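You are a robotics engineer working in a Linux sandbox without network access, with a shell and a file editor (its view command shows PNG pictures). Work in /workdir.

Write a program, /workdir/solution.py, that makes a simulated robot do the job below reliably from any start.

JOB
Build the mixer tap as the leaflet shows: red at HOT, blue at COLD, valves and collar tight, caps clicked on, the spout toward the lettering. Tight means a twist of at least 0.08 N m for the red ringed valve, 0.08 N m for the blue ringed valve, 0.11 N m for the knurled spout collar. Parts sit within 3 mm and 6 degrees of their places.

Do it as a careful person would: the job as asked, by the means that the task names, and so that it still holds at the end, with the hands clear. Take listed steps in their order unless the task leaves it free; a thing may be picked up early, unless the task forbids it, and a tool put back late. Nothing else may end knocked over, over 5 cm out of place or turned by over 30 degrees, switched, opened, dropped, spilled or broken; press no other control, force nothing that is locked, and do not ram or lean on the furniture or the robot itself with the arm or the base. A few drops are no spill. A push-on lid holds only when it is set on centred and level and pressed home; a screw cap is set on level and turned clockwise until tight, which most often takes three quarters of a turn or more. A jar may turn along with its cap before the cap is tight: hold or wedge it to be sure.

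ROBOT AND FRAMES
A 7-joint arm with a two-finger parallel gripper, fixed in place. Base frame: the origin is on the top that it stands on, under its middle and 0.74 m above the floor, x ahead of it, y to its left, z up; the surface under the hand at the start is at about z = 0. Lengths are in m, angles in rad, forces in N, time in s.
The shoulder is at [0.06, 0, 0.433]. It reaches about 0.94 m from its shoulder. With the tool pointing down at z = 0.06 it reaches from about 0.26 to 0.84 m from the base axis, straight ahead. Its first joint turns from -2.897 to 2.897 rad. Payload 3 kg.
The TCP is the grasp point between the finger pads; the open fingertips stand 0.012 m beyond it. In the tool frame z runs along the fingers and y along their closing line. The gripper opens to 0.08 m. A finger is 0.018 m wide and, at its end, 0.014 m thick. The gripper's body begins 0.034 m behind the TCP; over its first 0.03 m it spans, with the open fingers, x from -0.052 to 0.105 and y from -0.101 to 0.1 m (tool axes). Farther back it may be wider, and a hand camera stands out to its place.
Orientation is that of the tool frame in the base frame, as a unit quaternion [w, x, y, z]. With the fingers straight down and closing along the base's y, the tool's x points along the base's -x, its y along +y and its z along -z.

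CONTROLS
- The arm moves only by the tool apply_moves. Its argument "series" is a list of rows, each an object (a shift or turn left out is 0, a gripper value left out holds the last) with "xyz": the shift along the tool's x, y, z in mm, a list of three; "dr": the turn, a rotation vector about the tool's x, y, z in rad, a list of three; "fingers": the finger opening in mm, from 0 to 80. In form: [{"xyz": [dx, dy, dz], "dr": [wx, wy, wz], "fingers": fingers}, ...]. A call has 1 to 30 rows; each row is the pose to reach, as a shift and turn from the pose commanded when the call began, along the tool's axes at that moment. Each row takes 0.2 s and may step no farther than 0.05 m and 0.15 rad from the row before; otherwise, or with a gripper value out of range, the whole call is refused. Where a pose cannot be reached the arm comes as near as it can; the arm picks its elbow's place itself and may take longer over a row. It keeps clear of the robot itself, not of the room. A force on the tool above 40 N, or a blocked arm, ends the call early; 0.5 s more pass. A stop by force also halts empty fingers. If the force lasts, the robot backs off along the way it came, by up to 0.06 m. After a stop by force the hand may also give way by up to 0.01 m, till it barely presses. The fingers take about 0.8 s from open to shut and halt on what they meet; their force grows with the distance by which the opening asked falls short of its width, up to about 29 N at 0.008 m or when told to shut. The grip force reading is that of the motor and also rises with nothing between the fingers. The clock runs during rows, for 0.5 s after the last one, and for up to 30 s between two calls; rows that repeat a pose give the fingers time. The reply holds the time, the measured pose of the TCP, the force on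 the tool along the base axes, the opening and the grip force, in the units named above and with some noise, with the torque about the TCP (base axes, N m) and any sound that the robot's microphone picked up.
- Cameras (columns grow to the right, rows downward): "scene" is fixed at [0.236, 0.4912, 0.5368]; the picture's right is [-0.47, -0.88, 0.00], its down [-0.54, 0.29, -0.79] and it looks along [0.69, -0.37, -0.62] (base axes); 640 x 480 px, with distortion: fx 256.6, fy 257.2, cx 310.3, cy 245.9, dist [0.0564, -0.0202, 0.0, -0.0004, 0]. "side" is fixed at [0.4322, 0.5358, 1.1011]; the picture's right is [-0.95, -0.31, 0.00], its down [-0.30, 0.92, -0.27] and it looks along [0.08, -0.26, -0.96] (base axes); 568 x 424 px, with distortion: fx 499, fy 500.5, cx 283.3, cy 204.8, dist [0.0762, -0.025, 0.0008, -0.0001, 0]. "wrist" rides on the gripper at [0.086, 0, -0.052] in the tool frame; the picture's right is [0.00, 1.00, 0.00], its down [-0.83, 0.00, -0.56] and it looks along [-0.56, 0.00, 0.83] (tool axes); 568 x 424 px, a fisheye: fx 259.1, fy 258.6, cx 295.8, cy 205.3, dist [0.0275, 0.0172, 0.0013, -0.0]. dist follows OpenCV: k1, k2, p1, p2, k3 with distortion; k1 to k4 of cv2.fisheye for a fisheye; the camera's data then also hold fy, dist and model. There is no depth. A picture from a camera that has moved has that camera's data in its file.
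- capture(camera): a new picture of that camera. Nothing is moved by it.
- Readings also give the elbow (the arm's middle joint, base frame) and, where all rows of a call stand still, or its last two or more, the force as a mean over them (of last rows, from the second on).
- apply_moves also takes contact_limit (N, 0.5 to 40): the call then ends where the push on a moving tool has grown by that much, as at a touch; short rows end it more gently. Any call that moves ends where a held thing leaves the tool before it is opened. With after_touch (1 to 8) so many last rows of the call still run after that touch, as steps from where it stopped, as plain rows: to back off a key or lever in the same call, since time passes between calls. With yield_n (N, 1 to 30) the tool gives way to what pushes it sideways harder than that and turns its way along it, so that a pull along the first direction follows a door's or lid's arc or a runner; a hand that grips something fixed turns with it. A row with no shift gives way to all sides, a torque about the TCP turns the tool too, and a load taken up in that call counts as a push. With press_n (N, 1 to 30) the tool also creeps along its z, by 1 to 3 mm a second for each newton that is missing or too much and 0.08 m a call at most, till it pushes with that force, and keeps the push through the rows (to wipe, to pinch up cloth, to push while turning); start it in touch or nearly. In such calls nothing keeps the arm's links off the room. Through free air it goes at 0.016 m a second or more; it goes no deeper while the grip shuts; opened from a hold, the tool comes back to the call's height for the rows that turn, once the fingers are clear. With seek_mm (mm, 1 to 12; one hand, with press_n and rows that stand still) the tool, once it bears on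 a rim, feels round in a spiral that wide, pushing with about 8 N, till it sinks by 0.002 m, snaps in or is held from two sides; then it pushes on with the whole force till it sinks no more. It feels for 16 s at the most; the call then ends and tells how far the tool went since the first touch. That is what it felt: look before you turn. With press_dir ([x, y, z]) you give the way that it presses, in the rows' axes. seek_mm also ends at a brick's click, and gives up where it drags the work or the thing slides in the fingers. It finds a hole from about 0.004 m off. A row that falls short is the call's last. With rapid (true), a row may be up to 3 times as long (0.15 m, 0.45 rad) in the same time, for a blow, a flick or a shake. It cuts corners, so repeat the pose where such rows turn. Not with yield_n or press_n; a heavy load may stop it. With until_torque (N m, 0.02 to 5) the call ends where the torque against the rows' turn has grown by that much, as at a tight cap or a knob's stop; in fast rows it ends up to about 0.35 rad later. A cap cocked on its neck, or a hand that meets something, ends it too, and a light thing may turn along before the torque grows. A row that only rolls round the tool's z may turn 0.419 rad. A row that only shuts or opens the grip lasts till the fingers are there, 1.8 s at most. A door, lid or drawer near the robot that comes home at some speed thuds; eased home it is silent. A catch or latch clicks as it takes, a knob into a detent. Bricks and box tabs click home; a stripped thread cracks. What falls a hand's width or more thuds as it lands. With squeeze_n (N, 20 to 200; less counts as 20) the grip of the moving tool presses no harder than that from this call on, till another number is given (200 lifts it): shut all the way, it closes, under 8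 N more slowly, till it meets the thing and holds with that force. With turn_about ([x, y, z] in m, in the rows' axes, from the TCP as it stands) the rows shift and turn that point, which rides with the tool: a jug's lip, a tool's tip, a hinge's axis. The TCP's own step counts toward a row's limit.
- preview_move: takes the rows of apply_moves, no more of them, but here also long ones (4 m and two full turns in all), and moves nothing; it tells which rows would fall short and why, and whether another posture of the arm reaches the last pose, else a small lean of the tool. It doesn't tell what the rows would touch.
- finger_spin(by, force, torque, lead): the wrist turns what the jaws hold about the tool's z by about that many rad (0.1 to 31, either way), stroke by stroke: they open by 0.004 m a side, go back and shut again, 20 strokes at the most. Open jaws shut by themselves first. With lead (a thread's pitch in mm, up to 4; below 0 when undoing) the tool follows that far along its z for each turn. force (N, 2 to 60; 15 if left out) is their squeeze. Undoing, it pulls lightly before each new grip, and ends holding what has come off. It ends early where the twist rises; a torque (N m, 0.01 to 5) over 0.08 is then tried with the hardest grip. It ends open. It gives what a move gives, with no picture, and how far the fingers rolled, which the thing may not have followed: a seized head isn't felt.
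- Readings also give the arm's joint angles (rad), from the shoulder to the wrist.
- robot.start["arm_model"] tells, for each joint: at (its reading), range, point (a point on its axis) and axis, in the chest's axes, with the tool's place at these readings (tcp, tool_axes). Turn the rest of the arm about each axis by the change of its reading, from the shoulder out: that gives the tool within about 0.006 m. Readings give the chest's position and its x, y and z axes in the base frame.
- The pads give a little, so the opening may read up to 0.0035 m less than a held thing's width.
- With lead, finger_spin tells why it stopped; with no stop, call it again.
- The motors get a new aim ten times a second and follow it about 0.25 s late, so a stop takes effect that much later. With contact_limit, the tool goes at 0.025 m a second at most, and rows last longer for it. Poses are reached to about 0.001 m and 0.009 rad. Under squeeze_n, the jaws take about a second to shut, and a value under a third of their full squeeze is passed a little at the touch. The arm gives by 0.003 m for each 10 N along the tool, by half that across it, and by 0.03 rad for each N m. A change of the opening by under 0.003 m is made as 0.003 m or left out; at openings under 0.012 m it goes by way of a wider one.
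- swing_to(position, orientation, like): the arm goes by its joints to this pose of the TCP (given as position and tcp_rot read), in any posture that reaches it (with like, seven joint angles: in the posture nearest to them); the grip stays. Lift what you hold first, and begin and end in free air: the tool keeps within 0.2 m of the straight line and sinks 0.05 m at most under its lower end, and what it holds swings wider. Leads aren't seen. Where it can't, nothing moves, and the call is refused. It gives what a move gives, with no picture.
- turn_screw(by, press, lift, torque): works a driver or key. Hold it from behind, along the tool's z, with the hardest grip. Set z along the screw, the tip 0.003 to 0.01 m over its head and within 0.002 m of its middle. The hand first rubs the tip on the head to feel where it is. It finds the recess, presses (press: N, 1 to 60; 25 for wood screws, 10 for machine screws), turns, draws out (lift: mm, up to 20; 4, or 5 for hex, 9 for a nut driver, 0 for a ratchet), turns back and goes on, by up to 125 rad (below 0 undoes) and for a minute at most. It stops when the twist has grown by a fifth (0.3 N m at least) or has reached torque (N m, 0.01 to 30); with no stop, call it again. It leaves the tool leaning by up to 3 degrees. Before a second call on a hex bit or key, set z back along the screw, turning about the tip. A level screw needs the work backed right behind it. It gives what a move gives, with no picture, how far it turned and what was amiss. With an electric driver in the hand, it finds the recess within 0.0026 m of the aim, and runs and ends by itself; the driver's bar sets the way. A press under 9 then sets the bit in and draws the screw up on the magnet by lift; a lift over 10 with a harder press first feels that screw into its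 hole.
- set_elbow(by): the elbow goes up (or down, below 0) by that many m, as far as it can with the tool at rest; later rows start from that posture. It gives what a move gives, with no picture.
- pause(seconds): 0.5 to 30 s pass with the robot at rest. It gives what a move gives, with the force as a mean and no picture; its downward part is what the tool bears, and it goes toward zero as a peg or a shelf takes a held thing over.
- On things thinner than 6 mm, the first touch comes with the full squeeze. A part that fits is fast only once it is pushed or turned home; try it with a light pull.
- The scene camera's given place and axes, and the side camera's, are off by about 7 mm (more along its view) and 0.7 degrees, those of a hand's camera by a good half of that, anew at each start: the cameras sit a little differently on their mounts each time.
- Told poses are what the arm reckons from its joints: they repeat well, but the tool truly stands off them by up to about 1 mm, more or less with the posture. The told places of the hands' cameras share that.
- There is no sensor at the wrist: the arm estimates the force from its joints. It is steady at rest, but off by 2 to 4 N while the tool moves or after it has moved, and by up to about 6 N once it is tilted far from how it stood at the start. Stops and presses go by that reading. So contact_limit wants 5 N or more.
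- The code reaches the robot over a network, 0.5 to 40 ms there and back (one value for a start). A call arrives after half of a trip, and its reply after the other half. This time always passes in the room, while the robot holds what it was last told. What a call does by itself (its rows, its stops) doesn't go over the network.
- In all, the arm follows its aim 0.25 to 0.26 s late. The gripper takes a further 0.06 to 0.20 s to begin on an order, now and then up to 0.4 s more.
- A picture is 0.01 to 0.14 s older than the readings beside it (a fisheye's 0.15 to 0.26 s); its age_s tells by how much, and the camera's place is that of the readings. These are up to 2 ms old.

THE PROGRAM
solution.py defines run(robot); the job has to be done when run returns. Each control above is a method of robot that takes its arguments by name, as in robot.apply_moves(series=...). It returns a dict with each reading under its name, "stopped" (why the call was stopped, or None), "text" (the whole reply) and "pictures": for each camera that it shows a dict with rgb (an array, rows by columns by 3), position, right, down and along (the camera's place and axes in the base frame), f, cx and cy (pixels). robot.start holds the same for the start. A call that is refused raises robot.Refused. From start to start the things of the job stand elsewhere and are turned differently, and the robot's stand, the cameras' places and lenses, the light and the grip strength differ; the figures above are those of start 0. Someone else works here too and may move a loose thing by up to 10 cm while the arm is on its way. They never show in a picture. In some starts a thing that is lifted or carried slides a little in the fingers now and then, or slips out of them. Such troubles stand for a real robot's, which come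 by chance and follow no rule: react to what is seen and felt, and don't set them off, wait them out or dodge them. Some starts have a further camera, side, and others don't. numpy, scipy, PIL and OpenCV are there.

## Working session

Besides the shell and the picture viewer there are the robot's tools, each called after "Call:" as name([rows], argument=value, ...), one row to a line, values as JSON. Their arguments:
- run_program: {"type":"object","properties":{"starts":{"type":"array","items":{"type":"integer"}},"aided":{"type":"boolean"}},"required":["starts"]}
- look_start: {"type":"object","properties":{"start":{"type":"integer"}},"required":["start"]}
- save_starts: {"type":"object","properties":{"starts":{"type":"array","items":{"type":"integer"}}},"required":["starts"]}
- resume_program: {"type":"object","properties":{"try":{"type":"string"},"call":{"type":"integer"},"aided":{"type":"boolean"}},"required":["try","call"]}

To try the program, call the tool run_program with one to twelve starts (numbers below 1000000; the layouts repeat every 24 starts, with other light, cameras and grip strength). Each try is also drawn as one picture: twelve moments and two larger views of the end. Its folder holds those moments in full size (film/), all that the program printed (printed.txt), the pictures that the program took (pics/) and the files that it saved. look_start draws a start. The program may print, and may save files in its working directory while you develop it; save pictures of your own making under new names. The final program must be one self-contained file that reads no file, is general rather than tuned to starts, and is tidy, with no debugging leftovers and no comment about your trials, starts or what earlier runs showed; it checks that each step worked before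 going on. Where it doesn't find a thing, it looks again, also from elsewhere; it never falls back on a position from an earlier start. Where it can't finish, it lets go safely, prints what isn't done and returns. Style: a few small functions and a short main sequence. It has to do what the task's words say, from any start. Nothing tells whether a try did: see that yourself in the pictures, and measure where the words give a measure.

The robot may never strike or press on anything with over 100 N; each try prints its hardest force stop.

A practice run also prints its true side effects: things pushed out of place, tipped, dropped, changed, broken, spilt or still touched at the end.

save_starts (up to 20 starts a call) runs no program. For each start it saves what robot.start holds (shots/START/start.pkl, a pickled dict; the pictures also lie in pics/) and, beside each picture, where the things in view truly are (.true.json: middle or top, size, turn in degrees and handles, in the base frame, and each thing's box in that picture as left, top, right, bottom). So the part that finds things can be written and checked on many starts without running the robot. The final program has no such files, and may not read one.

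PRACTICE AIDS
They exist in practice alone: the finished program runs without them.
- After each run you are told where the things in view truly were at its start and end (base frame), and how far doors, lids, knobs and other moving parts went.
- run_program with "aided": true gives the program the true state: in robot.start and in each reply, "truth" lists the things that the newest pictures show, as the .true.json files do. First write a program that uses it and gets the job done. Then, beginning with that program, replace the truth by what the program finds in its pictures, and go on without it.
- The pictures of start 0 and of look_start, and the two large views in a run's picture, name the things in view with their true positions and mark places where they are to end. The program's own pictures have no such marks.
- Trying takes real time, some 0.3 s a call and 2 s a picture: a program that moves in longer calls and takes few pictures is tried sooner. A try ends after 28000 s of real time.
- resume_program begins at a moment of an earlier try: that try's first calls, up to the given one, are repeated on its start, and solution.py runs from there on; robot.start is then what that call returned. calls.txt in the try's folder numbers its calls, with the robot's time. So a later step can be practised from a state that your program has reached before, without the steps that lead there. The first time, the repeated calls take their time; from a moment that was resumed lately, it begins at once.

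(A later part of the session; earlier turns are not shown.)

```bash
cd /workdir && cat src/a_geo.py src/b_model.py
```

```text
"""Builds the mixer tap. Lengths are in mm and angles in rad; poses are 4x4 matrices."""
import itertools
from dataclasses import dataclass, field

import cv2
import numpy as np
from numpy.linalg import inv, norm
from scipy.spatial.transform import Rotation


class Trouble(Exception):
    """A step did not go as it should; it may be tried again."""


# ---------------------------------------------------------------- poses and solids

UP = np.array([0.0, 0.0, 1.0])


def pose(shift=(0, 0, 0), turn=(0, 0, 0)):
    """Poses from shifts and rotation vectors, one or many."""
    shift, turn = np.broadcast_arrays(np.array(shift, float), np.array(turn, float))
    frame = np.tile(np.eye(4), shift.shape[:-1] + (1, 1))
    frame[..., :3, :3] = Rotation.from_rotvec(np.array(turn).reshape(-1, 3)).as_matrix().reshape(shift.shape + (3,))
    frame[..., :3, 3] = shift
    return frame


def spin(angle):
    return pose(turn=np.multiply.outer(angle, UP))


def lift(height):
    return pose(np.multiply.outer(height, UP))


def spins(count):
    return spin(np.arange(count) * 2 * np.pi / count)


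def turn_of(frame):
    return Rotation.from_matrix(frame[..., :3, :3]).as_rotvec()


def apply(frame, points):
    return points @ np.swapaxes(frame[..., :3, :3], -1, -2) + frame[..., None, :3, 3]


def pointing(origin, z, x=(0.02, 0.01, 1)):
    """The pose at origin with its z along z and its x as near to x as can be."""
    z = np.array(z) / norm(z)
    y = np.cross(z, x) / norm(np.cross(z, x))
    return np.vstack([np.column_stack([np.cross(y, z), y, z, origin]), [0, 0, 0, 1]])


def grid(*axes):
    return np.array(list(itertools.product(*axes)), float)


def box(x0, x1, y0, y1, z0, z1):
    """A solid is a list of pieces: (pose of the middle, half sizes, round about z)."""
    low, high = np.array([x0, y0, z0], float), np.array([x1, y1, z1], float)
    return [(pose((low + high) / 2), abs(high - low) / 2, False)]


def rod(start, end, radius):
    start, end = np.array(start, float), np.array(end, float)
    return [(pointing((start + end) / 2, end - start), np.array([radius, radius, norm(end - start) / 2]), True)]


def drum(radius, z0, z1, x=0, y=0):
    return rod((x, y, z0), (x, y, z1), radius)


def moved(frame, solid):
    return [(frame @ middle, half, is_round) for middle, half, is_round in solid]


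def distance(solid, points, far=40.0):
    """Signed distance of points from a solid, cut off at far."""
    flat = points.reshape(-1, 3).T.astype(np.float32)
    least = np.full(flat.shape[1], far, np.float32)
    for middle, half, is_round in solid:
        reach = abs(middle[:3, :3]) @ half + far
        near = np.flatnonzero(flat[2] < middle[2, 3] + reach[2])
        for axis in (0, 1):
            near = near[abs(flat[axis, near] - np.float32(middle[axis, 3])) < reach[axis]]
        local = middle[:3, :3].T @ (flat[:, near] - middle[:3, 3:])
        out = abs(local) - half[:, None]
        if is_round:
            out = np.array([np.hypot(local[0], local[1]) - half[0], out[2]])
        least[near] = np.minimum(least[near], norm(np.maximum(out, 0), axis=0) + np.minimum(out.max(0), 0))
    return least.reshape(points.shape[:-1])


def hidden(solid, points, eye):
    """Which points a solid hides from an eye."""
    covered = np.zeros(len(points), bool)
    low, high = np.minimum(points.min(0), eye), np.maximum(points.max(0), eye)
    for middle, half, is_round in solid:
        if (abs(np.clip(middle[:3, 3], low, high) - middle[:3, 3]) > abs(middle[:3, :3]) @ half).any():
            continue
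        start = (points - middle[:3, 3]) @ middle[:3, :3]
        step = (eye - points) @ middle[:3, :3] + 1e-9
        size = half - 0.3
        enter, leave = np.sort([(-size - start) / step, (size - start) / step], axis=0)
        if is_round:
            run = (step[:, :2] ** 2).sum(1)
            mid = -(start * step)[:, :2].sum(1) / run
            chord = np.sqrt(np.maximum(mid ** 2 - ((start[:, :2] ** 2).sum(1) - size[0] ** 2) / run, 0))
            enter[:, 0], leave[:, 0] = mid - chord, mid + chord
        covered |= np.maximum(enter.max(1), 0) < np.minimum(leave.min(1), 1)
    return covered


def skin(solid, spacing):
    """Points spread over a solid's surface."""
    points = []
    for middle, half, is_round in solid:
        cube = grid(*[np.linspace(-1, 1, int(np.ceil(2 * size / spacing)) + 1) for size in half])
        cube = cube[abs(cube).max(1) > 0.999]
        if is_round:
            cube[:, :2] *= (abs(cube[:, :2]).max(1) / (norm(cube[:, :2], axis=1) + 1e-9))[:, None]
        points.append(apply(middle, cube * half))
    return np.vstack(points)


def circle(radius, height, x=0, y=0):
    """Lines are drawn as marks: a point and a second one just beside it along the line."""
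    angle = np.linspace(0, 2 * np.pi, int(10 + 2 * radius), endpoint=False)[:, None] + [0, 0.01]
    return np.stack([x + radius * np.cos(angle), y + radius * np.sin(angle), height + 0 * angle], axis=-1)


def stroke(start, end, spacing=2.5):
    count = int(norm(np.subtract(end, start)) / spacing) + 1
    share = (np.arange(count)[:, None] + [0.5, 0.55]) / count
    return np.array(start) + share[..., None] * np.subtract(end, start)


def rectangle(x0, x1, y0, y1, height):
    corners = [(x0, y0, height), (x1, y0, height), (x1, y1, height), (x0, y1, height)]
    return np.vstack([stroke(corners[k - 1], corners[k], 6) for k in range(4)])


def flanks(r0, z0, r1, z1, eye):
    """The two lines in which an eye sees the sides of a cone about z end."""
    grazing = (r0 + (r1 - r0) * (eye[2] - z0) / (z1 - z0)) / (np.hypot(*eye[:2]) + 1e-9)
    if abs(grazing) >= 1:
        return np.empty((0, 2, 3))
    angles = np.arctan2(eye[1], eye[0]) + np.array([-1, 1]) * np.arccos(grazing)
    return np.vstack([stroke((r0 * c, r0 * s, z0), (r1 * c, r1 * s, z1)) for c, s in zip(np.cos(angles), np.sin(angles))])


# ---------------------------------------------------------------- what the things are like

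# The hand, in the tool frame. A finger is given from the face of its pad.
FINGER = box(-9, 9, 0, 14, -8, 12) + box(-10, 10, 2, 21, -18, -8) + box(-10.5, 10.5, 4, 26, -34, -18)
PALM = box(-21, 21, -101, 101, -46, -34) + box(-32, 32, -102, 102, -105, -46) + box(-52, -30, -16, 16, -84, -44)
CAMERA_CASE = box(69, 106, -17, 17, -86, -47) + box(30, 70, -12, 12, -105, -70)
CAMERA = pointing((86, 0, -52), (-0.5618, 0, 0.8272), (0, 1, 0))

# The robot's own plate, column and pole, in the base frame.
STAND = box(-201, 151, -131, 221, 72, 101) + drum(90, 100, 520, x=60) + drum(40, 100, 900, x=-170, y=180)

# The tap's frame: origin on the table under the middle port, x from HOT to COLD, y away from the lettering.
PLATE_TOP, RACK_TOP, PORT_TOP, NECK_TOP = 28.0, 36.0, 74.0, 78.6
HOT, COLD = -90.0, 90.0
DOTS = np.array([(-114, -48, PLATE_TOP), (66, -48, PLATE_TOP)])
RACK_HOLES = np.array([(-40, 135, 16), (30, 135, 16)])
SPOUT_HOLE = (160, 135, 4)
FIXTURE = (box(-160, 160, -70, 70, 0, PLATE_TOP) + box(-115, 115, -23, 23, PLATE_TOP, 50)
           + drum(20, 50, PORT_TOP, HOT) + drum(20, 50, PORT_TOP, COLD) + drum(16, 50, NECK_TOP)
           + box(-70, 190, 110, 160, 0, RACK_TOP) + box(-182, 182, -11, 11, 0, 4) + box(-92, 212, 124, 146, 0, 4))
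FIXTURE_LINES = np.vstack([rectangle(-160, 160, -70, 70, PLATE_TOP), rectangle(-70, 190, 110, 160, RACK_TOP),
                           circle(12.8, NECK_TOP), circle(16, NECK_TOP)]
                          + [circle(11, z, x, y) for x, y, z in DOTS]
                          + [circle(9.5, RACK_TOP, x, y) for x, y, _ in RACK_HOLES]
                          + [circle(radius, PORT_TOP, x) for radius in (10.6, 20) for x in (HOT, COLD)])
WALL = box(-900, 900, 440, 600, 0, 1200)

# The leaflet's frame: origin under the middle of its front edge, y backward.
LEAFLET_LEAN = pose(turn=(-0.468, 0, 0))
LEAFLET = moved(LEAFLET_LEAN, box(-212, 212, 0, 30, 0, 300)) + box(-212, 212, 100, 195, 0, 190)

GREEN, PLAIN, RED, BLUE, BRASS = range(5)


@dataclass
class Grasp:
    tool: np.ndarray              # the tool's pose in the part's frame
    width: float
    cost: float = 0.0


def across(place, width, cost=0.0, leans=(0, -10, 10, -18, 18, -25, 25, -32, 32, -40, -48)):
    """Grasps across a part's axis, with the hand leaning by so many degrees toward its camera."""
    return [Grasp(place @ pose(turn=(0, np.radians(lean), 0)) @ pose(turn=(np.pi, 0, 0)), width, cost + (lean / 25) ** 2)
            for lean in leans]


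@dataclass(eq=False)
class Kind:
    """A kind of part, in its own frame: origin in the middle of its foot, z up its axis."""
    name: str
    profile: list                 # up the outside and in over the top: (radius, height, paint up to here)
    grasps: list                  # those with which it can be fitted
    holds: list = field(default_factory=list)     # further ones that only serve to move it
    tubes: list = field(default_factory=list)
    symmetry: int = 24

    def __post_init__(self):
        self.bands = [(*a[:2], *b) for a, b in zip(self.profile, self.profile[1:])]
        self.solid = sum((drum(min(r0, r1), z0, z1) for r0, z0, r1, z1, _ in self.bands if z1 > z0 + 1), self.tubes)
        self.points = skin(self.solid, 7)
        self.height = self.points[:, 2].max()
        slopes = np.array([np.arctan2(z1 - z0, r1 - r0) for r0, z0, r1, z1, _ in self.bands])
        creases = np.concatenate([[True], abs(np.diff(slopes)) > 0.5, [True]])
        self.rings = np.vstack([circle(r, z) for (r, z, _), crease in zip(self.profile, creases) if crease and r > 0])
        patches = [(circle((r0 + r1) / 2, (z0 + z1) / 2)[::2, 0], slope, paint)
                   for (r0, z0, r1, z1, paint), slope in zip(self.bands, slopes) if paint is not None]
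        self.dabs = np.vstack([points for points, _, _ in patches])
        self.normals = np.vstack([points * [1, 1, 0] / np.hypot(*points[0, :2]) * np.sin(slope) - UP * np.cos(slope)
                                  for points, slope, _ in patches])
        self.paints = np.concatenate([[paint] * len(points) for points, _, paint in patches])

    def lines(self, eye):
        """The marks of the edges that the part may show to an eye."""
        marks = [self.rings] + [flanks(r0, z0, r1, z1, eye) for r0, z0, r1, z1, _ in self.bands if z1 > z0 + 0.4]
        for middle, (radius, _, half), _ in self.tubes:
            marks.append(apply(middle, flanks(radius, -half, radius, half, apply(inv(middle), eye[None])[0])))
        return np.vstack(marks)


def valve_kind(name, paint):
    profile = [(8.2, 0, None), (8.2, 6, paint), (9, 6, None), (9, 20, BRASS), (11.3, 20, None), (11.3, 33.5, BRASS),
               (8, 33.5, BRASS), (8, 38.5, paint), (4, 38.5, paint), (4, 54, BRASS), (4, 69, BRASS), (0, 69, None)]
    grasps = (across(lift(36), 24) + across(pose((5.8, 0, 31)), 24, 0, (42, 48, 55, 65, 78, 90))
              + across(pose((-5.8, 0, 31)), 24, 0, (-55, -65, -78, -90)))
    ends = [Grasp(pose((up, side, 34.5)) @ pose(turn=(0, -np.pi / 2, 0)) @ spin(turn), 69, 1 + abs(side) / 4 + up / 10)
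            for up in (3, 5.5) for side in (0, -3.5, 3.5, -7, 7) for turn in (np.pi / 2, -np.pi / 2)]
    sides = [Grasp(pose((3.5, 0, height)) @ pose(turn=(0, -np.pi / 2, 0)) @ spin(turn), width, cost)
             for height, width, cost in ((27, 24, 0), (9, 18, 2), (50, 8, 3)) for turn in (0, np.pi)]
    return Kind(name, profile, grasps, ends + sides)


def cap_kind(name, paint):
    return Kind(name, [(10.5, 0, None), (10.5, 11.5, paint), (6, 13.5, paint), (0, 14, paint)],
                across(lift(13.5), 21) + across(lift(16.5), 21, 0.5))


def spout_kind():
    path = [(0, 0, 36)] + [(56 + 56 * np.cos(a), 0, 139 + 55 * np.sin(a)) for a in np.linspace(np.pi, 0, 13)] + [(112, 0, 106)]
    return Kind("spout", [(10, 0, None), (10, 32, None), (13.5, 32, None), (13.5, 36, None), (10, 36, PLAIN)],
                across(pose((38, 0, 191), np.pi * UP), 21), tubes=sum((rod(a, b, 10) for a, b in zip(path, path[1:])), []),
                symmetry=1)


def handle_kind():
    arm = rod((12.5, 0, 12), (21, 0, 12), 3.7) + rod((22, 0, 12), (28.5, 0, 12), 5)
    diagonal = spin(np.pi / 4)
    return Kind("handle", [(12.5, 0, None), (12.5, 18, None), (5.7, 18, PLAIN)],
                across(lift(14.5) @ diagonal, 29) + across(lift(17) @ diagonal, 29, 0.5) + across(lift(16), 57, 3),
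                tubes=sum((moved(quarter, arm) for quarter in spins(4)), []), symmetry=4)


RED_VALVE, BLUE_VALVE = VALVES = valve_kind("red valve", RED), valve_kind("blue valve", BLUE)
RED_CAP, BLUE_CAP = CAPS = cap_kind("red cap", RED), cap_kind("blue cap", BLUE)
HANDLE, SPOUT = handle_kind(), spout_kind()
SHROUD = Kind("shroud", [(20, 0, None), (20, 17.5, None), (14, 21.7, PLAIN), (4.5, 24, PLAIN)], across(lift(16.5), 40))
BUSH = Kind("bush", [(12.5, 0, None), (12.5, 40, PLAIN), (10.5, 40, PLAIN)], across(lift(41), 25) + across(lift(44), 25, 0.3))
COLLAR = Kind("collar", [(21, 0, None), (21, 21.5, None), (17, 27, PLAIN), (11.5, 27, PLAIN)], across(lift(22), 42))


@dataclass(eq=False)
class Thing:
    kind: Kind
    pose: np.ndarray
    fitted: bool = False
    score: float = 0.0            # how well it matched the pictures

    @property
    def middle(self):
        return apply(self.pose, self.kind.points).mean(0)


class World:
    """What is known of the room."""

    def __init__(self):
        self.tap = self.leaflet = None
        self.things = []

    def furniture(self):
        solid = list(STAND)
        if self.tap is not None:
            solid += moved(self.tap, FIXTURE + WALL)
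        if self.leaflet is not None:
            solid += moved(self.leaflet, LEAFLET)
        return solid

    def solid(self, *without):
        return sum((moved(t.pose, t.kind.solid) for t in self.things if t not in without), self.furniture())

    def loose(self, kind):
        return [t for t in self.things if t.kind is kind and not t.fitted]
```

```bash
cd /workdir && cat src/c_arm.py src/d_plan.py src/x_aided.py src/x_rec.py src/x_collect.py
```

```text
# ---------------------------------------------------------------- the arm

FINGER_POINTS, PALM_POINTS = skin(FINGER, 7), skin(PALM + CAMERA_CASE, 15)
BALL_RADII = np.array([48, 55, 58, 78, 70, 65])


def finger_points(opening):
    """Points on both fingers, for one opening or many."""
    one = FINGER_POINTS + np.multiply.outer(opening, [0, 0.5, 0])[..., None, :]
    return np.concatenate([one, one * [1, -1, 1]], axis=-2)


def gap(solid, points, table=0.0):
    """Least distance of each set of points from a solid and from the table."""
    return np.minimum(distance(solid, points), points[..., 2] - table).min(-1)


class Arm:
    """The robot's moves, with a model of its joints to tell what it can reach."""

    def __init__(self, robot):
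        self.robot = robot
        model = robot.start["arm_model"]
        chest = pose(1000 * np.array(robot.start["chest position"]))
        chest[:3, :3] = np.transpose(robot.start["chest axes"])
        self.zero = np.array(model["at"])
        self.points = apply(chest, 1000 * np.array(model["point"]))
        self.axes = np.array(model["axis"]) @ chest[:3, :3].T
        self.rest = chest @ pointing(1000 * np.array(model["tcp"]), model["tool_axes"][2], model["tool_axes"][0])
        self.low, self.high = np.array(model["range"]).T
        self.low[3], self.high[5] = 0.6, 2.3
        self.held = self.grasp = None
        self.note(robot.start)

    def note(self, reply):
        w, x, y, z = reply["tcp_rot"]
        self.tool = pose(1000 * np.array(reply["position"]), Rotation.from_quat([x, y, z, w]).as_rotvec())
        self.joints = np.array(reply["joint angles"])
        self.width = 1000 * reply["width"]
        return reply

    def chain(self, joints):
        """The tool's poses, and a point and the direction of each axis, for many postures."""
        frame, points, axes = np.tile(np.eye(4), (len(joints), 1, 1)), [], []
        for point, axis, angle in zip(self.points, self.axes, (joints - self.zero).T):
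            points.append(frame[:, :3, :3] @ point + frame[:, :3, 3])
            axes.append(frame[:, :3, :3] @ axis)
            step = pose(turn=np.outer(angle, axis))
            step[:, :3, 3] = point - step[:, :3, :3] @ point
            frame = frame @ step
        return frame @ self.rest, np.stack(points, 1), np.stack(axes, 1)

    def postures(self, goals, seed=None):
        """Elbow-up postures for many tool poses, and how strained each is (infinite if out of reach)."""
        joints = np.tile([0, 0.4, 0, 1.8, 0, 0.9, 0] if seed is None else seed, (len(goals), 1))
        if seed is None:
            wrist = goals[:, :3, 3] - 200 * goals[:, :3, 2] - self.points[0]
            joints[:, 0] = np.arctan2(wrist[:, 1], wrist[:, 0])
            tools = self.chain(joints)[0]
            roll = inv(tools) @ goals
            joints[:, 6] = np.arctan2(roll[:, 1, 0] - roll[:, 0, 1], roll[:, 0, 0] + roll[:, 1, 1])
        for round_ in range(24):
            tools, points, axes = self.chain(joints)
            error = np.hstack([(goals - tools)[:, :3, 3] / 300, turn_of(goals @ inv(tools))])
            jacobian = np.concatenate([np.cross(axes, tools[:, None, :3, 3] - points) / 300, axes], axis=2)
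            relax = np.array([0, 0, 1, 0, 0.6, 0, 0]) * (0.05 * 0.6 ** max(round_ - 8, 0) if seed is None else 0)
            stiffness = jacobian @ jacobian.transpose(0, 2, 1) + np.diag(relax + 0.004)
            step = np.linalg.solve(stiffness, jacobian @ error[..., None] - (relax * joints)[..., None])[..., 0]
            joints += step / np.maximum(abs(step).max(1, keepdims=True) / 0.4, 1)
            joints[:, :6] = np.clip(joints[:, :6], self.low[:6], self.high[:6])
        middle = (self.low[6] + self.high[6]) / 2
        joints[:, 6] = (joints[:, 6] - middle + np.pi) % (2 * np.pi) - np.pi + middle
        margin = np.minimum(joints - self.low, self.high - joints)
        strain = (np.maximum(1 - margin / 0.35, 0) ** 2).sum(1) * 3 + 0.3 * (joints[:, [2, 4]] ** 2).sum(1)
        return joints, np.where((norm(error, axis=1) < 0.004) & (margin.min(1) > 0.06), strain, np.inf)

    def body_gap(self, solid, tools, joints):
        """How far the palm, wrist and forearm keep from a solid."""
        points = self.chain(joints)[1]
        shift = (tools - self.chain(joints)[0])[:, None, :3, 3]
        forearm = points[:, 4:5] + np.array([0, 0.25, 0.5])[:, None] * (points[:, 3:4] - points[:, 4:5]) + shift
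        balls = np.concatenate([apply(tools, np.outer([-135, -185, -235], UP)), forearm], axis=1)
        links = (np.minimum(distance(solid, balls, 120), balls[..., 2]) - BALL_RADII).min(1)
        return np.minimum(links, gap(solid, apply(tools, PALM_POINTS)))

    def follow(self, goals, fingers=None, **options):
        """Move through tool poses that lie close together; the reply of the last call."""
        for first in range(0, len(goals), 30):
            steps = inv(self.tool) @ goals[first:first + 30]
            rows = [{"xyz": step[:3, 3].tolist(), "dr": turn_of(step).tolist()} for step in steps]
            if fingers is not None:
                rows[0]["fingers"] = float(np.clip(fingers, 0, 80))
            reply = self.note(self.robot.apply_moves(series=rows, **options))
            if reply["stopped"] or norm((self.tool - goals[first:first + 30][-1])[:3, 3]) > 8:
                break
        return reply

    def line(self, goal, stride=30, **options):
        """Move straight to a tool pose."""
        step = inv(self.tool) @ goal
        count = int(max(norm(step[:3, 3]) / stride, norm(turn_of(step)) / 0.12)) + 1
        share = np.arange(1, count + 1)[:, None] / count
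        return self.follow(self.tool @ pose(share * step[:3, 3], share * turn_of(step)), **options)

    def settle(self, goal, point=(0, 0, 0), within=0.4):
        """Correct the tool's pose till a point that rides with it is where it should be."""
        for _ in range(8):
            if norm(apply(self.tool - goal, np.array([point]))[0, :2]) < within and self.is_at(goal, 1, 0.015):
                break
            self.line(goal)

    def is_at(self, goal, shift=6, turn=0.06):
        step = inv(self.tool) @ goal
        return norm(step[:3, 3]) < shift and norm(turn_of(step)) < turn

    def fingers(self, opening):
        return self.note(self.robot.apply_moves(series=[{"fingers": float(np.clip(opening, 0, 80))}] * 2))

    def route(self, solid, goal, end):
        """Postures along the lowest way to a tool pose that keeps clear of a solid."""
        points = finger_points(self.width)
        if self.held is not None:
            points = np.vstack([points, apply(inv(self.grasp), self.held.kind.points)])
        best = -np.inf, None
        for rise, back in itertools.product((0, 35, 70, 110, 160, 220, 290), (0, 70)):
            legs = []
            for tool, joints in ((self.tool, self.joints), (goal, end)):
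                out = tool @ lift(-back)
                up = lift(max(min(self.tool[2, 3], goal[2, 3]) + rise - out[2, 3], 0)) @ out
                legs.append([joints, *self.postures(np.array([out, up]), joints)[0]])
            knots = np.clip(legs[0] + legs[1][::-1], self.low - 0.2, self.high)
            path = np.vstack([np.linspace(a, b, int(abs(b - a).max() / 0.025) + 2) for a, b in zip(knots, knots[1:])])
            tools = self.chain(path)[0]
            gaps = np.minimum(self.body_gap(solid, tools, path), gap(solid, apply(tools, points)))
            spare = [gaps[k] - 1 + 0.1 * norm((tools - tools[k])[:, :3, 3], axis=1) for k in (0, -1)]
            worst = (gaps - np.minimum(np.minimum(*spare), 20)).min()
            best = max(best, (worst, path), key=lambda option: option[0])
            if worst >= 0:
                break
        if best[0] < -15:
            raise Trouble("no free way for the hand")
        return best[1]

    def travel(self, solid, goal, fingers=None):
        """Move through free air to a tool pose."""
        end = self.postures(goal[None])[0][0]
        for attempt in range(3):
            tools = self.chain(self.route(solid, goal, end))[0]
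            steps = inv(tools[:-1]) @ tools[1:]
            effort = np.cumsum(np.maximum(norm(steps[:, :3, 3], axis=1) / 24, norm(turn_of(steps), axis=1) / 0.1))
            rows = np.concatenate([tools[1:][np.diff(effort.astype(int), prepend=0) > 0], [goal]])
            reply = self.follow(rows, fingers)
            if self.is_at(goal):
                return
            print("DBG travel short", attempt, reply["text"][:300], np.round(self.joints, 2), np.round(end, 2))
            self.unwind()
        raise Trouble("the arm did not get where it was sent")

    def unwind(self):
        """Rise well clear of everything and take a relaxed posture there."""
        self.line(lift(max(380 - self.tool[2, 3], 0)) @ self.tool)
        joints = np.array([self.joints[0] + self.joints[2] * np.cos(self.joints[1]), 0, 0, 2.0, 0, np.pi - 2.0, -0.8])
        home = self.chain(joints[None])[0][0]
        x, y, z, w = Rotation.from_matrix(home[:3, :3]).as_quat()
        self.note(self.robot.swing_to(position=(home[:3, 3] / 1000).tolist(), orientation=[w, x, y, z], like=joints.tolist()))


# ---------------------------------------------------------------- choosing grasps

@dataclass
class Reach:
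    """A way for the hand to get at a part or at its place."""
    cost: float
    grasp: Grasp = None
    tool: np.ndarray = None
    hover: np.ndarray = None
    opening: float = 0.0


def reaches(arm, solid, target, grasps, parts, hover, straight=False):
    """For each grasp, the best reach to a part that may lie in any of several poses.

    The solid is all else that stands around; target is the part's own. The hand comes from
    straight above or, unless straight is set, along its fingers.
    """
    tools = np.array([parts @ grasp.tool for grasp in grasps]).reshape(-1, 4, 4)
    owner = np.repeat(np.arange(len(grasps)), len(parts))
    widths = np.array([grasp.width for grasp in grasps], float)[owner]
    shut = apply(tools, finger_points(widths))
    keep = (shut[..., 2].min(1) > 0.8) & (apply(tools, PALM_POINTS)[..., 2].min(1) > 2)
    keep[keep] = distance(solid, shut[keep]).min(1, initial=40) > -0.5
    best = [Reach(np.inf) for _ in grasps]
    if not keep.any():
        return best
    joints, strain = arm.postures(tools[keep])
    reached = np.isfinite(strain)
    tools, owner, widths = (values[keep][reached] for values in (tools, owner, widths))
    joints, strain = joints[reached], strain[reached] + 0.12 * abs(joints[reached] - arm.joints).max(1, initial=0)
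    for index in np.argsort(strain):
        tool, k = tools[index], owner[index]
        ways = [UP] if straight or tool[2, 2] < -0.99 else [UP, -tool[:3, 2]]
        for way, margin in itertools.product(ways, (16, 9, 5)):
            floor = strain[index] + (16 - margin) / 10
            if floor >= best[k].cost:
                continue
            opening = min(widths[index] + margin, 80)
            path = pose(np.outer(np.linspace(0, hover, 6), way)) @ tool
            body = arm.body_gap(solid + target, path, np.tile(joints[index], (6, 1))).min()
            fingers = distance(solid, apply(path, finger_points(opening))).min()
            cost = floor + max(1 - body / 10, 0) ** 2 * 3 + max(1 - fingers / 6, 0) ** 2 * 4
            if min(body, fingers) > 0.3 and cost < best[k].cost:
                best[k] = Reach(cost, grasps[k], tool, path[-1], opening)
    return best


def cheapest(options):
    return min(options, key=lambda reach: reach.cost, default=Reach(np.inf))


def view_from(arm, world, point, range_, avoid=(), subject=None, heading=None):
    """Put the hand's camera where it sees a point from above, from a side other than those to avoid."""
    solid = world.solid()
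    yaw, lean, slant, far = grid(np.arange(16) * np.pi / 8, (-0.5, -0.25, 0, 0.25), (0.1, 0.35, 0.6), (1, 1.4, 1.9)).T
    offsets = np.column_stack([np.sin(slant), 0 * slant, np.cos(slant)]) * (range_ * far)[:, None]
    hands = pose(offsets, np.outer(lean, (0, 1, 0))) @ pose(turn=(np.pi, 0, 0)) @ pose(-CAMERA[:3, 3])
    tools = pose(point) @ spin(yaw) @ hands
    eyes = (tools @ CAMERA)[:, :3, 3]
    joints, strain = arm.postures(tools)
    cost = strain + 0.3 * abs(joints - arm.joints).max(1) + 3 * lean ** 2 + 2 * slant ** 2 + 4 * (far - 1)
    cost += np.where(slant + lean > 0.7, np.inf, 0)
    if heading is not None:
        cost += 4 * (1 - np.cos(yaw - heading))
    for eye in avoid:
        cost += 8 * np.maximum(1 - norm(eyes - eye, axis=1) / (0.7 * range_), 0)
    best = np.inf, None
    marks = point[None] if subject is None else apply(subject.pose, subject.kind.points[::5])
    others = world.solid(subject)
    for index in np.argsort(cost):
        if cost[index] >= best[0]:
            break
        tool = tools[index:index + 1]
        if min(arm.body_gap(solid, tool, joints[index:index + 1])[0], gap(solid, apply(tool, finger_points(80)))[0]) > 15:
            total = cost[index] + 12 * hidden(others, marks + 2 * UP, eyes[index]).mean()
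            best = min(best, (total, tool[0]), key=lambda option: option[0])
    if best[1] is None:
        raise Trouble("no place to look from")
    arm.travel(solid, best[1], fingers=80)


NAMES={'red ringed valve':RED_VALVE,'blue ringed valve':BLUE_VALVE,'valve shroud':SHROUD,'cross handle':HANDLE,'red handle cap':RED_CAP,'blue handle cap':BLUE_CAP,'spout bush':BUSH,'knurled spout collar':COLLAR,'swan neck spout':SPOUT}
class Eyes:
    def __init__(self, arm, world): self.arm, self.world, self.robot = arm, world, arm.robot
    def pose_of(self, t):
        p=np.array(t['centre'])*1000; a=np.radians(t['yaw']); k=NAMES.get(t['name'])
        if k is SPOUT: return pose([*p[:2],t['foot_top_z'][0]*1000],(a-np.pi/2)*UP)@pose((-56,0,0))
        if t['tilt']>30:
            d=np.array([np.sin(a),-np.cos(a),0]); return pointing(p-k.height/2*d,d,UP)
        return pose([*p[:2],t['foot_top_z'][0]*1000],a*UP)
    def truth(self, cam='wrist'):
        self.arm.note(self.robot.pause(seconds=0.5))
        return self.robot.capture(camera=cam)['truth']
    def find_tap(self):
        s=[t for t in self.robot.start['truth'] if 'swan' in t['name']][0]; yaw=np.radians(s['yaw']-90)
        self.world.tap=pose([1000*s['centre'][0],1000*s['centre'][1],0],yaw*UP)@pose((-216,-135,0))
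        self.world.leaflet=self.world.tap@pose((-110,230,0))
        self.adopt(self.robot.start['truth'])
    def adopt(self, T):
        fitted=[t for t in self.world.things if t.fitted]; self.world.things=list(fitted); seen=set()
        for t in T:
            if (t['name'],tuple(t['centre'])) in seen: continue
            seen.add((t['name'],tuple(t['centre'])))
            if t['name']=='leaflet': self.world.leaflet=pose([1000*t['centre'][0],1000*t['centre'][1],0],np.radians(t['yaw'])*UP)@pose((0,-96,0)); continue
            P=self.pose_of(t); k=NAMES[t['name']]
            if not any(f.kind is k and norm((f.pose-P)[:3,3])<15 for f in fitted): self.world.things.append(Thing(k,P))
    def survey(self):
        T=[]
        for x,y in ((-230,-110),(230,-110),(200,110),(-120,110)):
            view_from(self.arm,self.world,apply(self.world.tap,np.array([[x,y,0.]]))[0],300); T+=self.truth()
        self.adopt(T+self.truth('scene')+self.truth('side'))
    def nearest(self, kind, p):
        L=[t for t in self.truth() if NAMES.get(t['name']) is kind]
        return min(L,key=lambda t:norm(np.array(t['centre'])*1000-p),default=None)
    def refit(self, thing):
        t=self.nearest(thing.kind,thing.pose[:3,3])
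        if t is None: return False
        P=self.pose_of(t); d=norm((P-thing.pose)[:3,3])
        if d>2: print('DBG refit moved',thing.kind.name,round(d,1),t['centre'],t['tilt'],'tcp',np.round(self.arm.tool[:3,3]),'t',self.robot.pause(seconds=.5)['clock'])
        if d>120: return False
        thing.pose=P; return True
    def in_hand(self):
        arm=self.arm; k=arm.held.kind; P=arm.tool@inv(arm.grasp); c=apply(P,np.array([[56 if k is SPOUT else 0,0,102 if k is SPOUT else k.height/2]]))[0]
        t=self.nearest(k,c)
        if t is None: print('DBG not seen in hand'); return
        d=np.array(t['centre'])*1000-c; tilt=np.degrees(np.arccos(np.clip(P[2,2],-1,1)))
        if norm(d)>1.6 or abs(tilt-t['tilt'])>1.5: print('DBG hand',k.name,np.round(arm.tool[:3,:3].T@d,1),'tilt',round(tilt),t['tilt'],'w',arm.width, t['centre'] if norm(d)>20 else '')
        if norm(d)>30: raise Trouble('lost')
        if norm(d)>1.2 and k is not SPOUT: arm.grasp=inv(pose(d)@P)@arm.tool
    def aim(self, x): pass
    def seated(self, thing):
        t=self.nearest(thing.kind,thing.pose[:3,3]); print('DBG seated',t and (t['foot_top_z'],t['tilt'],t['yaw'])); return t is not None and abs(t['foot_top_z'][0]*1000-thing.pose[2,3])<2.6


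_run = run
def run(robot):
    import pickle, time, traceback, sys, io
    log=[]; t0=time.process_time()
    class Rec:
        def __init__(s): s.start=robot.start; s.Refused=robot.Refused; s.last=robot.start
        def __getattr__(s,n):
            f=getattr(robot,n)
            def g(**k):
                o=f(**k)
                if n=='capture': log.append(dict(last={a:s.last[a] for a in('position','tcp_rot','width','clock')},truth=o.get('truth'),cam=k['camera'],tag=[sys._getframe(i).f_code.co_name for i in (2,3,4)]))
                elif 'position' in o:
                    s.last=o
                    if o.get('heard') and o['heard']!='snap' or (o['stopped'] and n=='apply_moves' and 'as much as was asked' not in o['stopped']): print('DBG event',n,o['clock'],o.get('heard'),o['stopped'])
                return o
            return g
    out=sys.stdout; sys.stdout=buf=io.StringIO()
    try: _run(Rec())
    except Exception: traceback.print_exc(file=buf)
    sys.stdout=out; open('log.txt','w').write(buf.getvalue()); pickle.dump(log,open('log.pkl','wb'))
    L=[l for l in buf.getvalue().splitlines() if not l.startswith('DBG')]
    print('\n'.join(L[-4:])[-500:], '| cpu',round(time.process_time()-t0))


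def run(robot):
    F=Fitter(robot); E=F.eyes; arm,world=F.arm,F.world; E.find_tap(); T=[]
    world.leaflet=world.tap@pose((-110,190,0))
    yaw=turn_of(world.tap)[2]
    at=lambda x,y,z=0.: apply(world.tap,np.array([[x,y,z]]))[0]
    base=np.arctan2(*world.tap[1::-1,3])+np.pi
    for x,h in ((0,-1.6),(-50,-.2),(50,1.5),(0,3.0)):
        view_from(arm,world,at(x,20,40),190,heading=base+h); T+=E.truth()
    for x,y in ((-270,120),(-270,-130),(0,-190),(270,-130),(270,120),(0,190)):
        view_from(arm,world,at(x,y),270); T+=E.truth()
    E.adopt(T+E.truth('scene')+E.truth('side'))
    todo=[t for t in world.things]
    while todo:
        t=min(todo,key=lambda t:norm((t.pose-arm.tool)[:3,3])); todo.remove(t); eyes=[]
        for k in range(2 if t.kind in(RED_VALVE,BLUE_VALVE) else 1):
            try: view_from(arm,world,apply(t.pose,t.kind.points).mean(0),150,eyes,subject=t); E.truth(); eyes.append((arm.tool@CAMERA)[:3,3]); print('DBG view',t.kind.name,np.round(arm.joints,1))
            except Trouble as e: print('TROUBLE',t.kind.name,e)
```

```bash
cd /workdir && cat src/e_pic.py src/e_see.py
```

```text
# ---------------------------------------------------------------- reading pictures

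def ramp(value, low, high):
    return np.clip((value - low) / (high - low), 0, 1)


def blur(image, sigma):
    return cv2.GaussianBlur(image, (0, 0), sigma)


def sample(image, pixels):
    pixels = pixels.astype(np.float32)
    return cv2.remap(image, pixels[..., 0], pixels[..., 1], cv2.INTER_LINEAR)


def hues(rgb):
    """The logarithms of red and of blue over green."""
    image = blur(rgb.astype(np.float32), 0.8) + 4
    return np.log(image[..., [0, 2]] / image[..., 1:2])


class Picture:
    """A picture of the hand's camera, with maps of its paints and of the directions of its edges."""

    def __init__(self, data, mount, green, width):
        self.lens = data
        self.told = pointing(1000 * np.array(data["position"]), data["along"], data["right"])
        self.pose = self.told @ mount
        jaw = box(-12, 12, width / 2 - 0.5, width / 2 + 17, -10, 14) + box(-13, 13, width / 2, width / 2 + 30, -34, -10)
        self.hand = moved(self.told @ inv(CAMERA), jaw + moved(spin(np.pi), jaw) + box(-40, 28, -110, 110, -60, -30))
        self.tone = blur(data["rgb"].astype(np.float32), 0.7)
        red, blue = np.moveaxis(hues(data["rgb"]) - green, -1, 0)
        self.paint = np.stack([ramp(np.hypot(red, blue), 0.19, 0.09), ramp(np.hypot(red - 0.26, blue - 0.1), 0.2, 0.1),
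                               ramp(red + 0.5 * np.minimum(blue, 0), 0.55, 0.85), ramp(blue - red, 0.15, 0.4),
                               ramp(-blue, 0.3, 0.5) * ramp(red, 0.1, 0.3) * ramp(red, 1.0, 0.8)], axis=-1)
        dy, dx = np.gradient(np.log(self.tone + 15), axis=(0, 1))
        energy = (dx ** 2 + dy ** 2).sum(-1, keepdims=True) + 0.05 ** 2
        self.grain = np.stack([(dx ** 2 - dy ** 2).sum(-1), 2 * (dx * dy).sum(-1)], axis=-1) / energy

    @property
    def eye(self):
        return self.pose[:3, 3]

    def project(self, points, camera=None):
        camera = self.pose if camera is None else camera
        local = (points - camera[:3, 3]) @ camera[:3, :3]
        off_axis = norm(local[..., :2], axis=-1, keepdims=True) + 1e-9
        angle = np.arctan2(off_axis, local[..., 2:])
        bent = angle * np.polyval([*self.lens["dist"][3::-1], 1], angle ** 2)
        return local[..., :2] * bent / off_axis * [self.lens["f"], self.lens["fy"]] + [self.lens["cx"], self.lens["cy"]]

    def hit(self, pixels, height):
        """Where the rays of some pixels meet a level plane."""
        flat = (np.array(pixels, float) - [self.lens["cx"], self.lens["cy"]]) / [self.lens["f"], self.lens["fy"]]
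        bent = angle = norm(flat, axis=-1, keepdims=True) + 1e-9
        for _ in range(6):
            angle = bent / np.polyval([*self.lens["dist"][3::-1], 1], angle ** 2)
        rays = np.concatenate([flat / bent * np.sin(angle), np.cos(angle)], axis=-1) @ self.pose[:3, :3].T
        return self.eye + rays * (height - self.eye[2]) / np.minimum(rays[..., 2:], -0.02)

    def shows(self, points, solid=()):
        """Which points lie in the picture, with neither the hand nor a solid in front."""
        pixels = self.project(points)
        size = np.array(self.tone.shape[1::-1])
        inside = ((pixels > 4) & (pixels < size - 5)).all(-1) & (norm(pixels - size / 2, axis=-1) < 0.47 * size[0])
        if inside.any():
            inside[inside] = ~hidden(self.hand + list(solid), points[inside], self.eye)
        return inside

    def normals(self, marks):
        pixels = self.project(marks)
        along = pixels[:, 1] - pixels[:, 0]
        return pixels[:, 0], along[:, ::-1] * [1, -1] / (norm(along, axis=1, keepdims=True) + 1e-12)

    def edge_match(self, marks, shifts, spread=1.0):
        """For each shift of some marks, how many of them lie on edges that run their way."""
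        x, y = self.normals(marks)[1].T
        grain = sample(blur(self.grain, spread), self.project(marks[:, 0] + shifts[:, None]))
        return (grain * np.column_stack([x * x - y * y, 2 * x * y])).sum((1, 2))

    def edges_near(self, marks, reach):
        """The nearest clear edge across each mark: where it is, its normal, and whether there is one."""
        pixels, normals = self.normals(marks)
        steps = np.arange(-reach - 1, reach + 1.01, 0.25)
        tones = sample(self.tone, pixels[:, None] + steps[:, None] * normals[:, None])
        slopes, steps = norm(tones[:, 4:] - tones[:, :-4], axis=2), steps[2:-2]
        peak = np.clip(np.argmax(slopes * np.exp(-0.5 * (steps / reach) ** 2), axis=1), 2, len(steps) - 3)
        before, top, after = (slopes[np.arange(len(peak)), peak + k] for k in (-2, 0, 2))
        offset = steps[peak] + 0.5 * np.clip(0.5 * (before - after) / (before - 2 * top + after - 1e-6), -1, 1)
        return pixels + offset[:, None] * normals, normals, (top > 5) & (top > 0.97 * np.maximum(before, after))

    def blobs(self, mask, smallest, largest):
        """The middles of a mask's patches that have about a part's size (mm^2)."""
        _, _, stats, middles = cv2.connectedComponentsWithStats(mask.astype(np.uint8))
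        spots = self.hit(middles[1:], 10)
        areas = stats[1:, cv2.CC_STAT_AREA] * (norm(spots - self.eye, axis=1) / self.lens["f"]) ** 2
        return middles[1:][(areas > smallest) & (areas < largest) & (stats[1:, cv2.CC_STAT_AREA] > 5)]

    def bare(self, solid):
        """The mask of the pixels that see the table's plane past the hand and a solid."""
        height, width = self.tone.shape[:2]
        spots = self.hit(np.mgrid[1:width:3, 1:height:3].T, 0)
        free = self.shows(spots.reshape(-1, 3), solid).reshape(spots.shape[:2])
        return cv2.resize(cv2.erode(free.astype(np.uint8), None), (width, height), interpolation=cv2.INTER_NEAREST) > 0


def visible_lines(picture, kind, place, solid):
    marks = kind.lines(apply(inv(place), picture.eye[None])[0])
    return marks[picture.shows(apply(place, marks[:, 0]), solid + moved(place, kind.solid))]


def match(pictures, kind, place, solid, shifts=np.zeros((1, 3)), spread=1.0):
    """How well a part, shifted from a pose in each of several ways, fits the pictures' edges and paints (0 to 1)."""
    edges, marked = np.zeros(len(shifts)), 12.0
    paints, dabbed = np.zeros((5, len(shifts))), np.zeros(5)
    for picture in pictures:
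        marks = apply(place, visible_lines(picture, kind, place, solid))
        dabs = apply(place, kind.dabs)
        sight = (picture.eye - dabs) / norm(picture.eye - dabs, axis=1, keepdims=True)
        seen = ((kind.normals @ place[:3, :3].T * sight).sum(1) > 0.35) & picture.shows(dabs, solid + moved(place, kind.solid))
        weight = (150 / max(norm(picture.eye - dabs.mean(0)), 150)) ** 2
        if len(marks) and seen.any():
            edges += weight * picture.edge_match(marks, shifts, spread)
            marked += weight * len(marks)
            for paint in set(kind.paints[seen]):
                points = dabs[seen & (kind.paints == paint)] + shifts[:, None]
                paints[paint] += weight * sample(picture.paint[..., paint], picture.project(points)).sum(1)
                dabbed[paint] += weight * points.shape[1]
    shares = [paints[paint] / (dabbed[paint] + 1) for paint in set(kind.paints)]
    return np.sqrt(np.maximum(edges / marked, 0) * np.prod(shares, axis=0) ** (1 / len(shares)))


def hunt(pictures, kind, places, solid, shifts, spread=1.5):
    """The best match among some poses and shifts of a part."""
    best = Thing(kind, places[0])
    for place in places:
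        scores = match(pictures, kind, place, solid, shifts, spread)
        if scores.max() > best.score:
            best = Thing(kind, pose(shifts[scores.argmax()]) @ place, score=scores.max())
    return best


def adjust(misses, spreads, values, scale):
    """Least squares that shrug off misses beyond a scale (pixels); each value is expected within its spread of 0."""
    for _ in range(3):
        miss = misses(values * spreads)
        slopes = np.array([misses((values + 1e-3 * unit) * spreads) - miss for unit in np.eye(len(values))]) / 1e-3
        weighted = slopes / (1 + (miss / scale) ** 2)
        values = values - np.linalg.solve(weighted @ slopes.T + np.eye(len(values)), weighted @ miss + values)
    return values


def edge_misses(picture, marks, place, reach):
    """A function of a thing's and the camera's pose: how far its marks lie from the edges found near them."""
    if not len(marks):
        return lambda *_: np.empty(0)
    found, normals, clear = picture.edges_near(apply(place, marks), reach)
    return lambda new, camera=None: ((picture.project(apply(new, marks[:, 0]), camera) - found) * normals).sum(1)[clear]


def refine(pictures, lines, place, pivot, spreads, reaches=(3, 2, 1.5)):
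    """Shift and turn a pose about a pivot's axes till the marks that lines(picture, pose) gives lie on edges."""
    def placed(change):
        return pivot @ pose(change[:3], change[3:]) @ inv(pivot) @ place

    values, spreads = np.zeros(6), np.array(spreads, float)
    for reach in reaches:
        now = placed(values * spreads)
        views = [edge_misses(picture, lines(picture, now), now, reach) for picture in pictures]
        values = adjust(lambda change: np.concatenate([view(placed(change)) for view in views]), spreads, values, reach / 3)
    return placed(values * spreads)


# ---------------------------------------------------------------- finding things

def level_shifts(reach, step):
    shifts = grid(*[np.arange(-reach, reach + 0.01, step)] * 2, [0])
    return shifts[norm(shifts, axis=1) <= reach + 0.01]


def table_hue(rgb):
    """The hue of the green table in a picture, or None if too little of it shows."""
    hue = hues(rgb)
    red, blue = hue[..., 0], hue[..., 1]
    green = (red < -0.1) & (blue < -0.02) & (red + blue < -0.22) & (abs(red - blue) < 0.25)
    return np.median(hue[green], axis=0) if green.mean() > 0.05 else None


def tap_lines(picture, tap, solid=()):
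    return FIXTURE_LINES[picture.shows(apply(tap, FIXTURE_LINES[:, 0]), moved(tap, FIXTURE) + list(solid))]


def shift_tap(picture, tap, reach):
    """The tap's pose near a guess as one picture has it, and how well it fits there."""
    marks = tap_lines(picture, tap)
    if len(marks) < 80:
        return tap, 0.0
    shifts = np.vstack([level_shifts(reach, 2) + height * UP for height in np.arange(-12, 13, 4)])
    tap = pose(shifts[picture.edge_match(apply(tap, marks), shifts, 2).argmax()]) @ tap
    tap = refine([picture], tap_lines, tap, tap, [6, 6, 6, 0.01, 0.01, 0.04], (5, 3, 2))
    marks = tap_lines(picture, tap)
    return tap, picture.edge_match(apply(tap, marks), np.zeros((1, 3)))[0] / max(len(marks), 80)


def spot_tap(picture):
    """The tap's pose from the red and the blue dot on its plate, or None."""
    best = None, 0.4
    dots = [picture.hit(picture.blobs(picture.paint[..., paint] > 0.5, 60, 900), PLATE_TOP) for paint in (RED, BLUE)]
    for red, blue in itertools.product(*dots):
        if abs(norm(blue - red) - norm(DOTS[1] - DOTS[0])) < 15:
            guess = pose((red + blue) / 2, np.arctan2(*(blue - red)[1::-1]) * UP) @ pose(-DOTS.mean(0))
            best = max(best, shift_tap(picture, guess, 6), key=lambda option: option[1])
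    return None if best[0] is None else pose(best[0][:3, 3] * [1, 1, 0], np.arctan2(*best[0][1::-1, 0]) * UP)


def calibrate(pictures, tap):
    """The tap's pose and the camera's true seat on the hand, from pictures taken from several sides."""
    def solved(change):
        return tap @ pose((*change[:2], 0), change[2] * UP), pose(change[3:6], change[6:])

    values, spreads = np.zeros(9), np.array([20, 20, 0.05, 6, 6, 8, 0.01, 0.01, 0.01])
    fits = [(picture, *shift_tap(picture, tap, 22)) for picture in pictures]
    views = [(picture, edge_misses(picture, tap_lines(picture, own), own, 1.5)) for picture, own, score in fits if score > 0.4]
    if len(views) < 3:
        raise Trouble("the tap does not show clearly")
    for scale in (20, 5, 1.5, 0.5):
        values = adjust(lambda change: np.concatenate([view(solved(change)[0], picture.told @ solved(change)[1])
                                                       for picture, view in views]), spreads, values, scale)
    return solved(values * spreads)


def spot_leaflet(pictures, tap):
    """The leaflet's pose: pale along its foot, with the green table before and beside it."""
    xs, depths = np.linspace(-200, 200, 21), np.linspace(5, 50, 5)
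    pale = apply(LEAFLET_LEAN, np.vstack([grid(xs, [0], [6]), grid([-204, 204], [0], depths)]))
    green = np.vstack([grid(xs, [-6], [0]), grid([-218, 218], depths - 5, [0])])
    shifts = grid(np.arange(-420, 221, 6), np.arange(165, 310, 5), [0]) @ tap[:3, :3].T
    best = 0, None
    for yaw in np.arange(-0.4, 0.41, 0.04):
        place = tap @ spin(yaw)
        shares = []
        for points in (pale, green):
            points = apply(place, points) + shifts[:, None]
            shares.append(np.max([sample(p.paint[..., GREEN] * p.open, p.project(points)) for p in pictures], axis=0))
        scores = (1 - shares[0]).mean(1) * shares[1].mean(1)
        best = max(best, (scores.max(), pose(shifts[scores.argmax()]) @ place), key=lambda option: option[0])
    if best[0] < 0.4:
        return None
    edges = apply(LEAFLET_LEAN, np.vstack([stroke((-210, 0, 0), (210, 0, 0), 6)]
                                          + [stroke((x, 0, 0), (x, 0, 120), 6) for x in (-210, 210)]))
    return refine(pictures, lambda picture, at: edges[picture.shows(apply(at, edges[:, 0]), moved(tap, FIXTURE))],
                  best[1], best[1], [8, 8, 0, 0, 0, 0.03], (6, 4, 2))


def rests(kind):
    """The poses in which a part may rest on a level top, each with a point that it may be noticed by."""
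    if kind in VALVES:
        lying = [pointing((0, 0, max(10.5, 8 * np.cos(up))), (np.cos(up), 0, np.sin(up)), UP) for up in (0, 0.6)]
        return [(pose(), 36)] + [(turn @ rest, height) for rest, height in zip(lying + lying[:1], (36, 36, 3)) for turn in spins(24)]
    return [(turn, kind.height - 4) for turn in spins(24)[:6 if kind is HANDLE else 1]]


def identify(pictures, picture, pixel, kinds, solid):
    """The parts that may explain a patch in one of some pictures."""
    options = []
    for kind in kinds:
        for rest, height in rests(kind):
            point = apply(rest, height * UP[None])
            place = pose(picture.hit(pixel, point[0, 2]) - point[0]) @ rest
            if picture.shows(apply(place, height * UP[None]), solid)[0] and distance(solid, apply(place, kind.points)).min() > -7:
                options.append(hunt([picture], kind, [place], solid, level_shifts(8, 2)))
    options = sorted(options, key=lambda thing: -thing.score)[:3]
    return [polish(pictures, thing, solid) for thing in options if thing.score > 0.15]


def polish(pictures, thing, solid, reach=4):
    """The thing's pose fitted to the edges in some pictures, with its score there."""
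    kind = thing.kind
    pictures = [picture for picture in pictures if picture.shows(thing.middle[None])[0]]
    if not pictures:
        return Thing(kind, thing.pose)
    place = hunt(pictures, kind, [thing.pose], solid, level_shifts(reach, 1.5)).pose
    upright = abs(place[2, 2]) > 0.97
    leaning = kind in VALVES and not upright and abs(place[2, 2]) > 0.1
    pivot = pointing(Thing(kind, place).middle, UP, place[:3, 0] if upright else place[:3, 2])
    spreads = [3, 3, 3 * leaning, 0, 0.2 * leaning, 0.15 * (not upright or kind.symmetry < 24)]
    place = refine(pictures, lambda picture, at: visible_lines(picture, kind, at, solid), place, pivot, spreads)
    return Thing(kind, place, score=match(pictures, kind, place, solid)[0])


def sort_out(pictures, world):
    """The parts that some pictures show besides the known ones, the surest first."""
    solid = world.solid()
    options = [Thing(kind, world.tap @ pose(hole)) for kind in VALVES for hole in RACK_HOLES]
    for thing in options:
        thing.score = match(pictures, thing.kind, thing.pose, solid)[0]
    for paint, kinds in ((RED, (RED_VALVE, RED_CAP)), (BLUE, (BLUE_VALVE, BLUE_CAP)), (None, (SHROUD, HANDLE, COLLAR, BUSH))):
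        patches, tried = [], []
        for picture in pictures:
            if paint is None:
                pixels = picture.blobs(blur((1 - picture.paint[..., GREEN]) * picture.bare(solid), 1.5) > 0.5, 200, 3000)
            else:
                pixels = picture.blobs(picture.paint[..., paint] > 0.5, 20, 900)
            patches += [(picture, pixel, picture.hit(pixel, 12)) for pixel in pixels]
        for picture, pixel, spot in sorted(patches, key=lambda patch: norm((patch[2] - patch[0].eye) * [2, 2, 1])):
            sure = sum((moved(t.pose, t.kind.solid) for t in options if t.score > SURE), [])
            if sum(norm(spot - old) < 10 for old in tried) < 2 and not hidden(sure, spot[None] - 8 * UP, picture.eye)[0]:
                if norm(spot - picture.eye) < 1.7 * picture.eye[2]:
                    found = identify(pictures, picture, pixel, kinds, solid)
                    options += found
                    tried += [spot] * bool(found)
    things = []
    for thing in sorted(options, key=lambda thing: -thing.score):
        if thing.score > LIKELY and not any(overlap(thing, other) for other in things):
            things.append(thing)
    return things


def overlap(one, other):
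    axis = np.outer(np.linspace(0.1, 0.9, 7) * one.kind.height, UP)
    return distance(moved(other.pose, other.kind.solid), apply(one.pose, axis)).min() < 1


SURE, LIKELY = 0.42, 0.25
```

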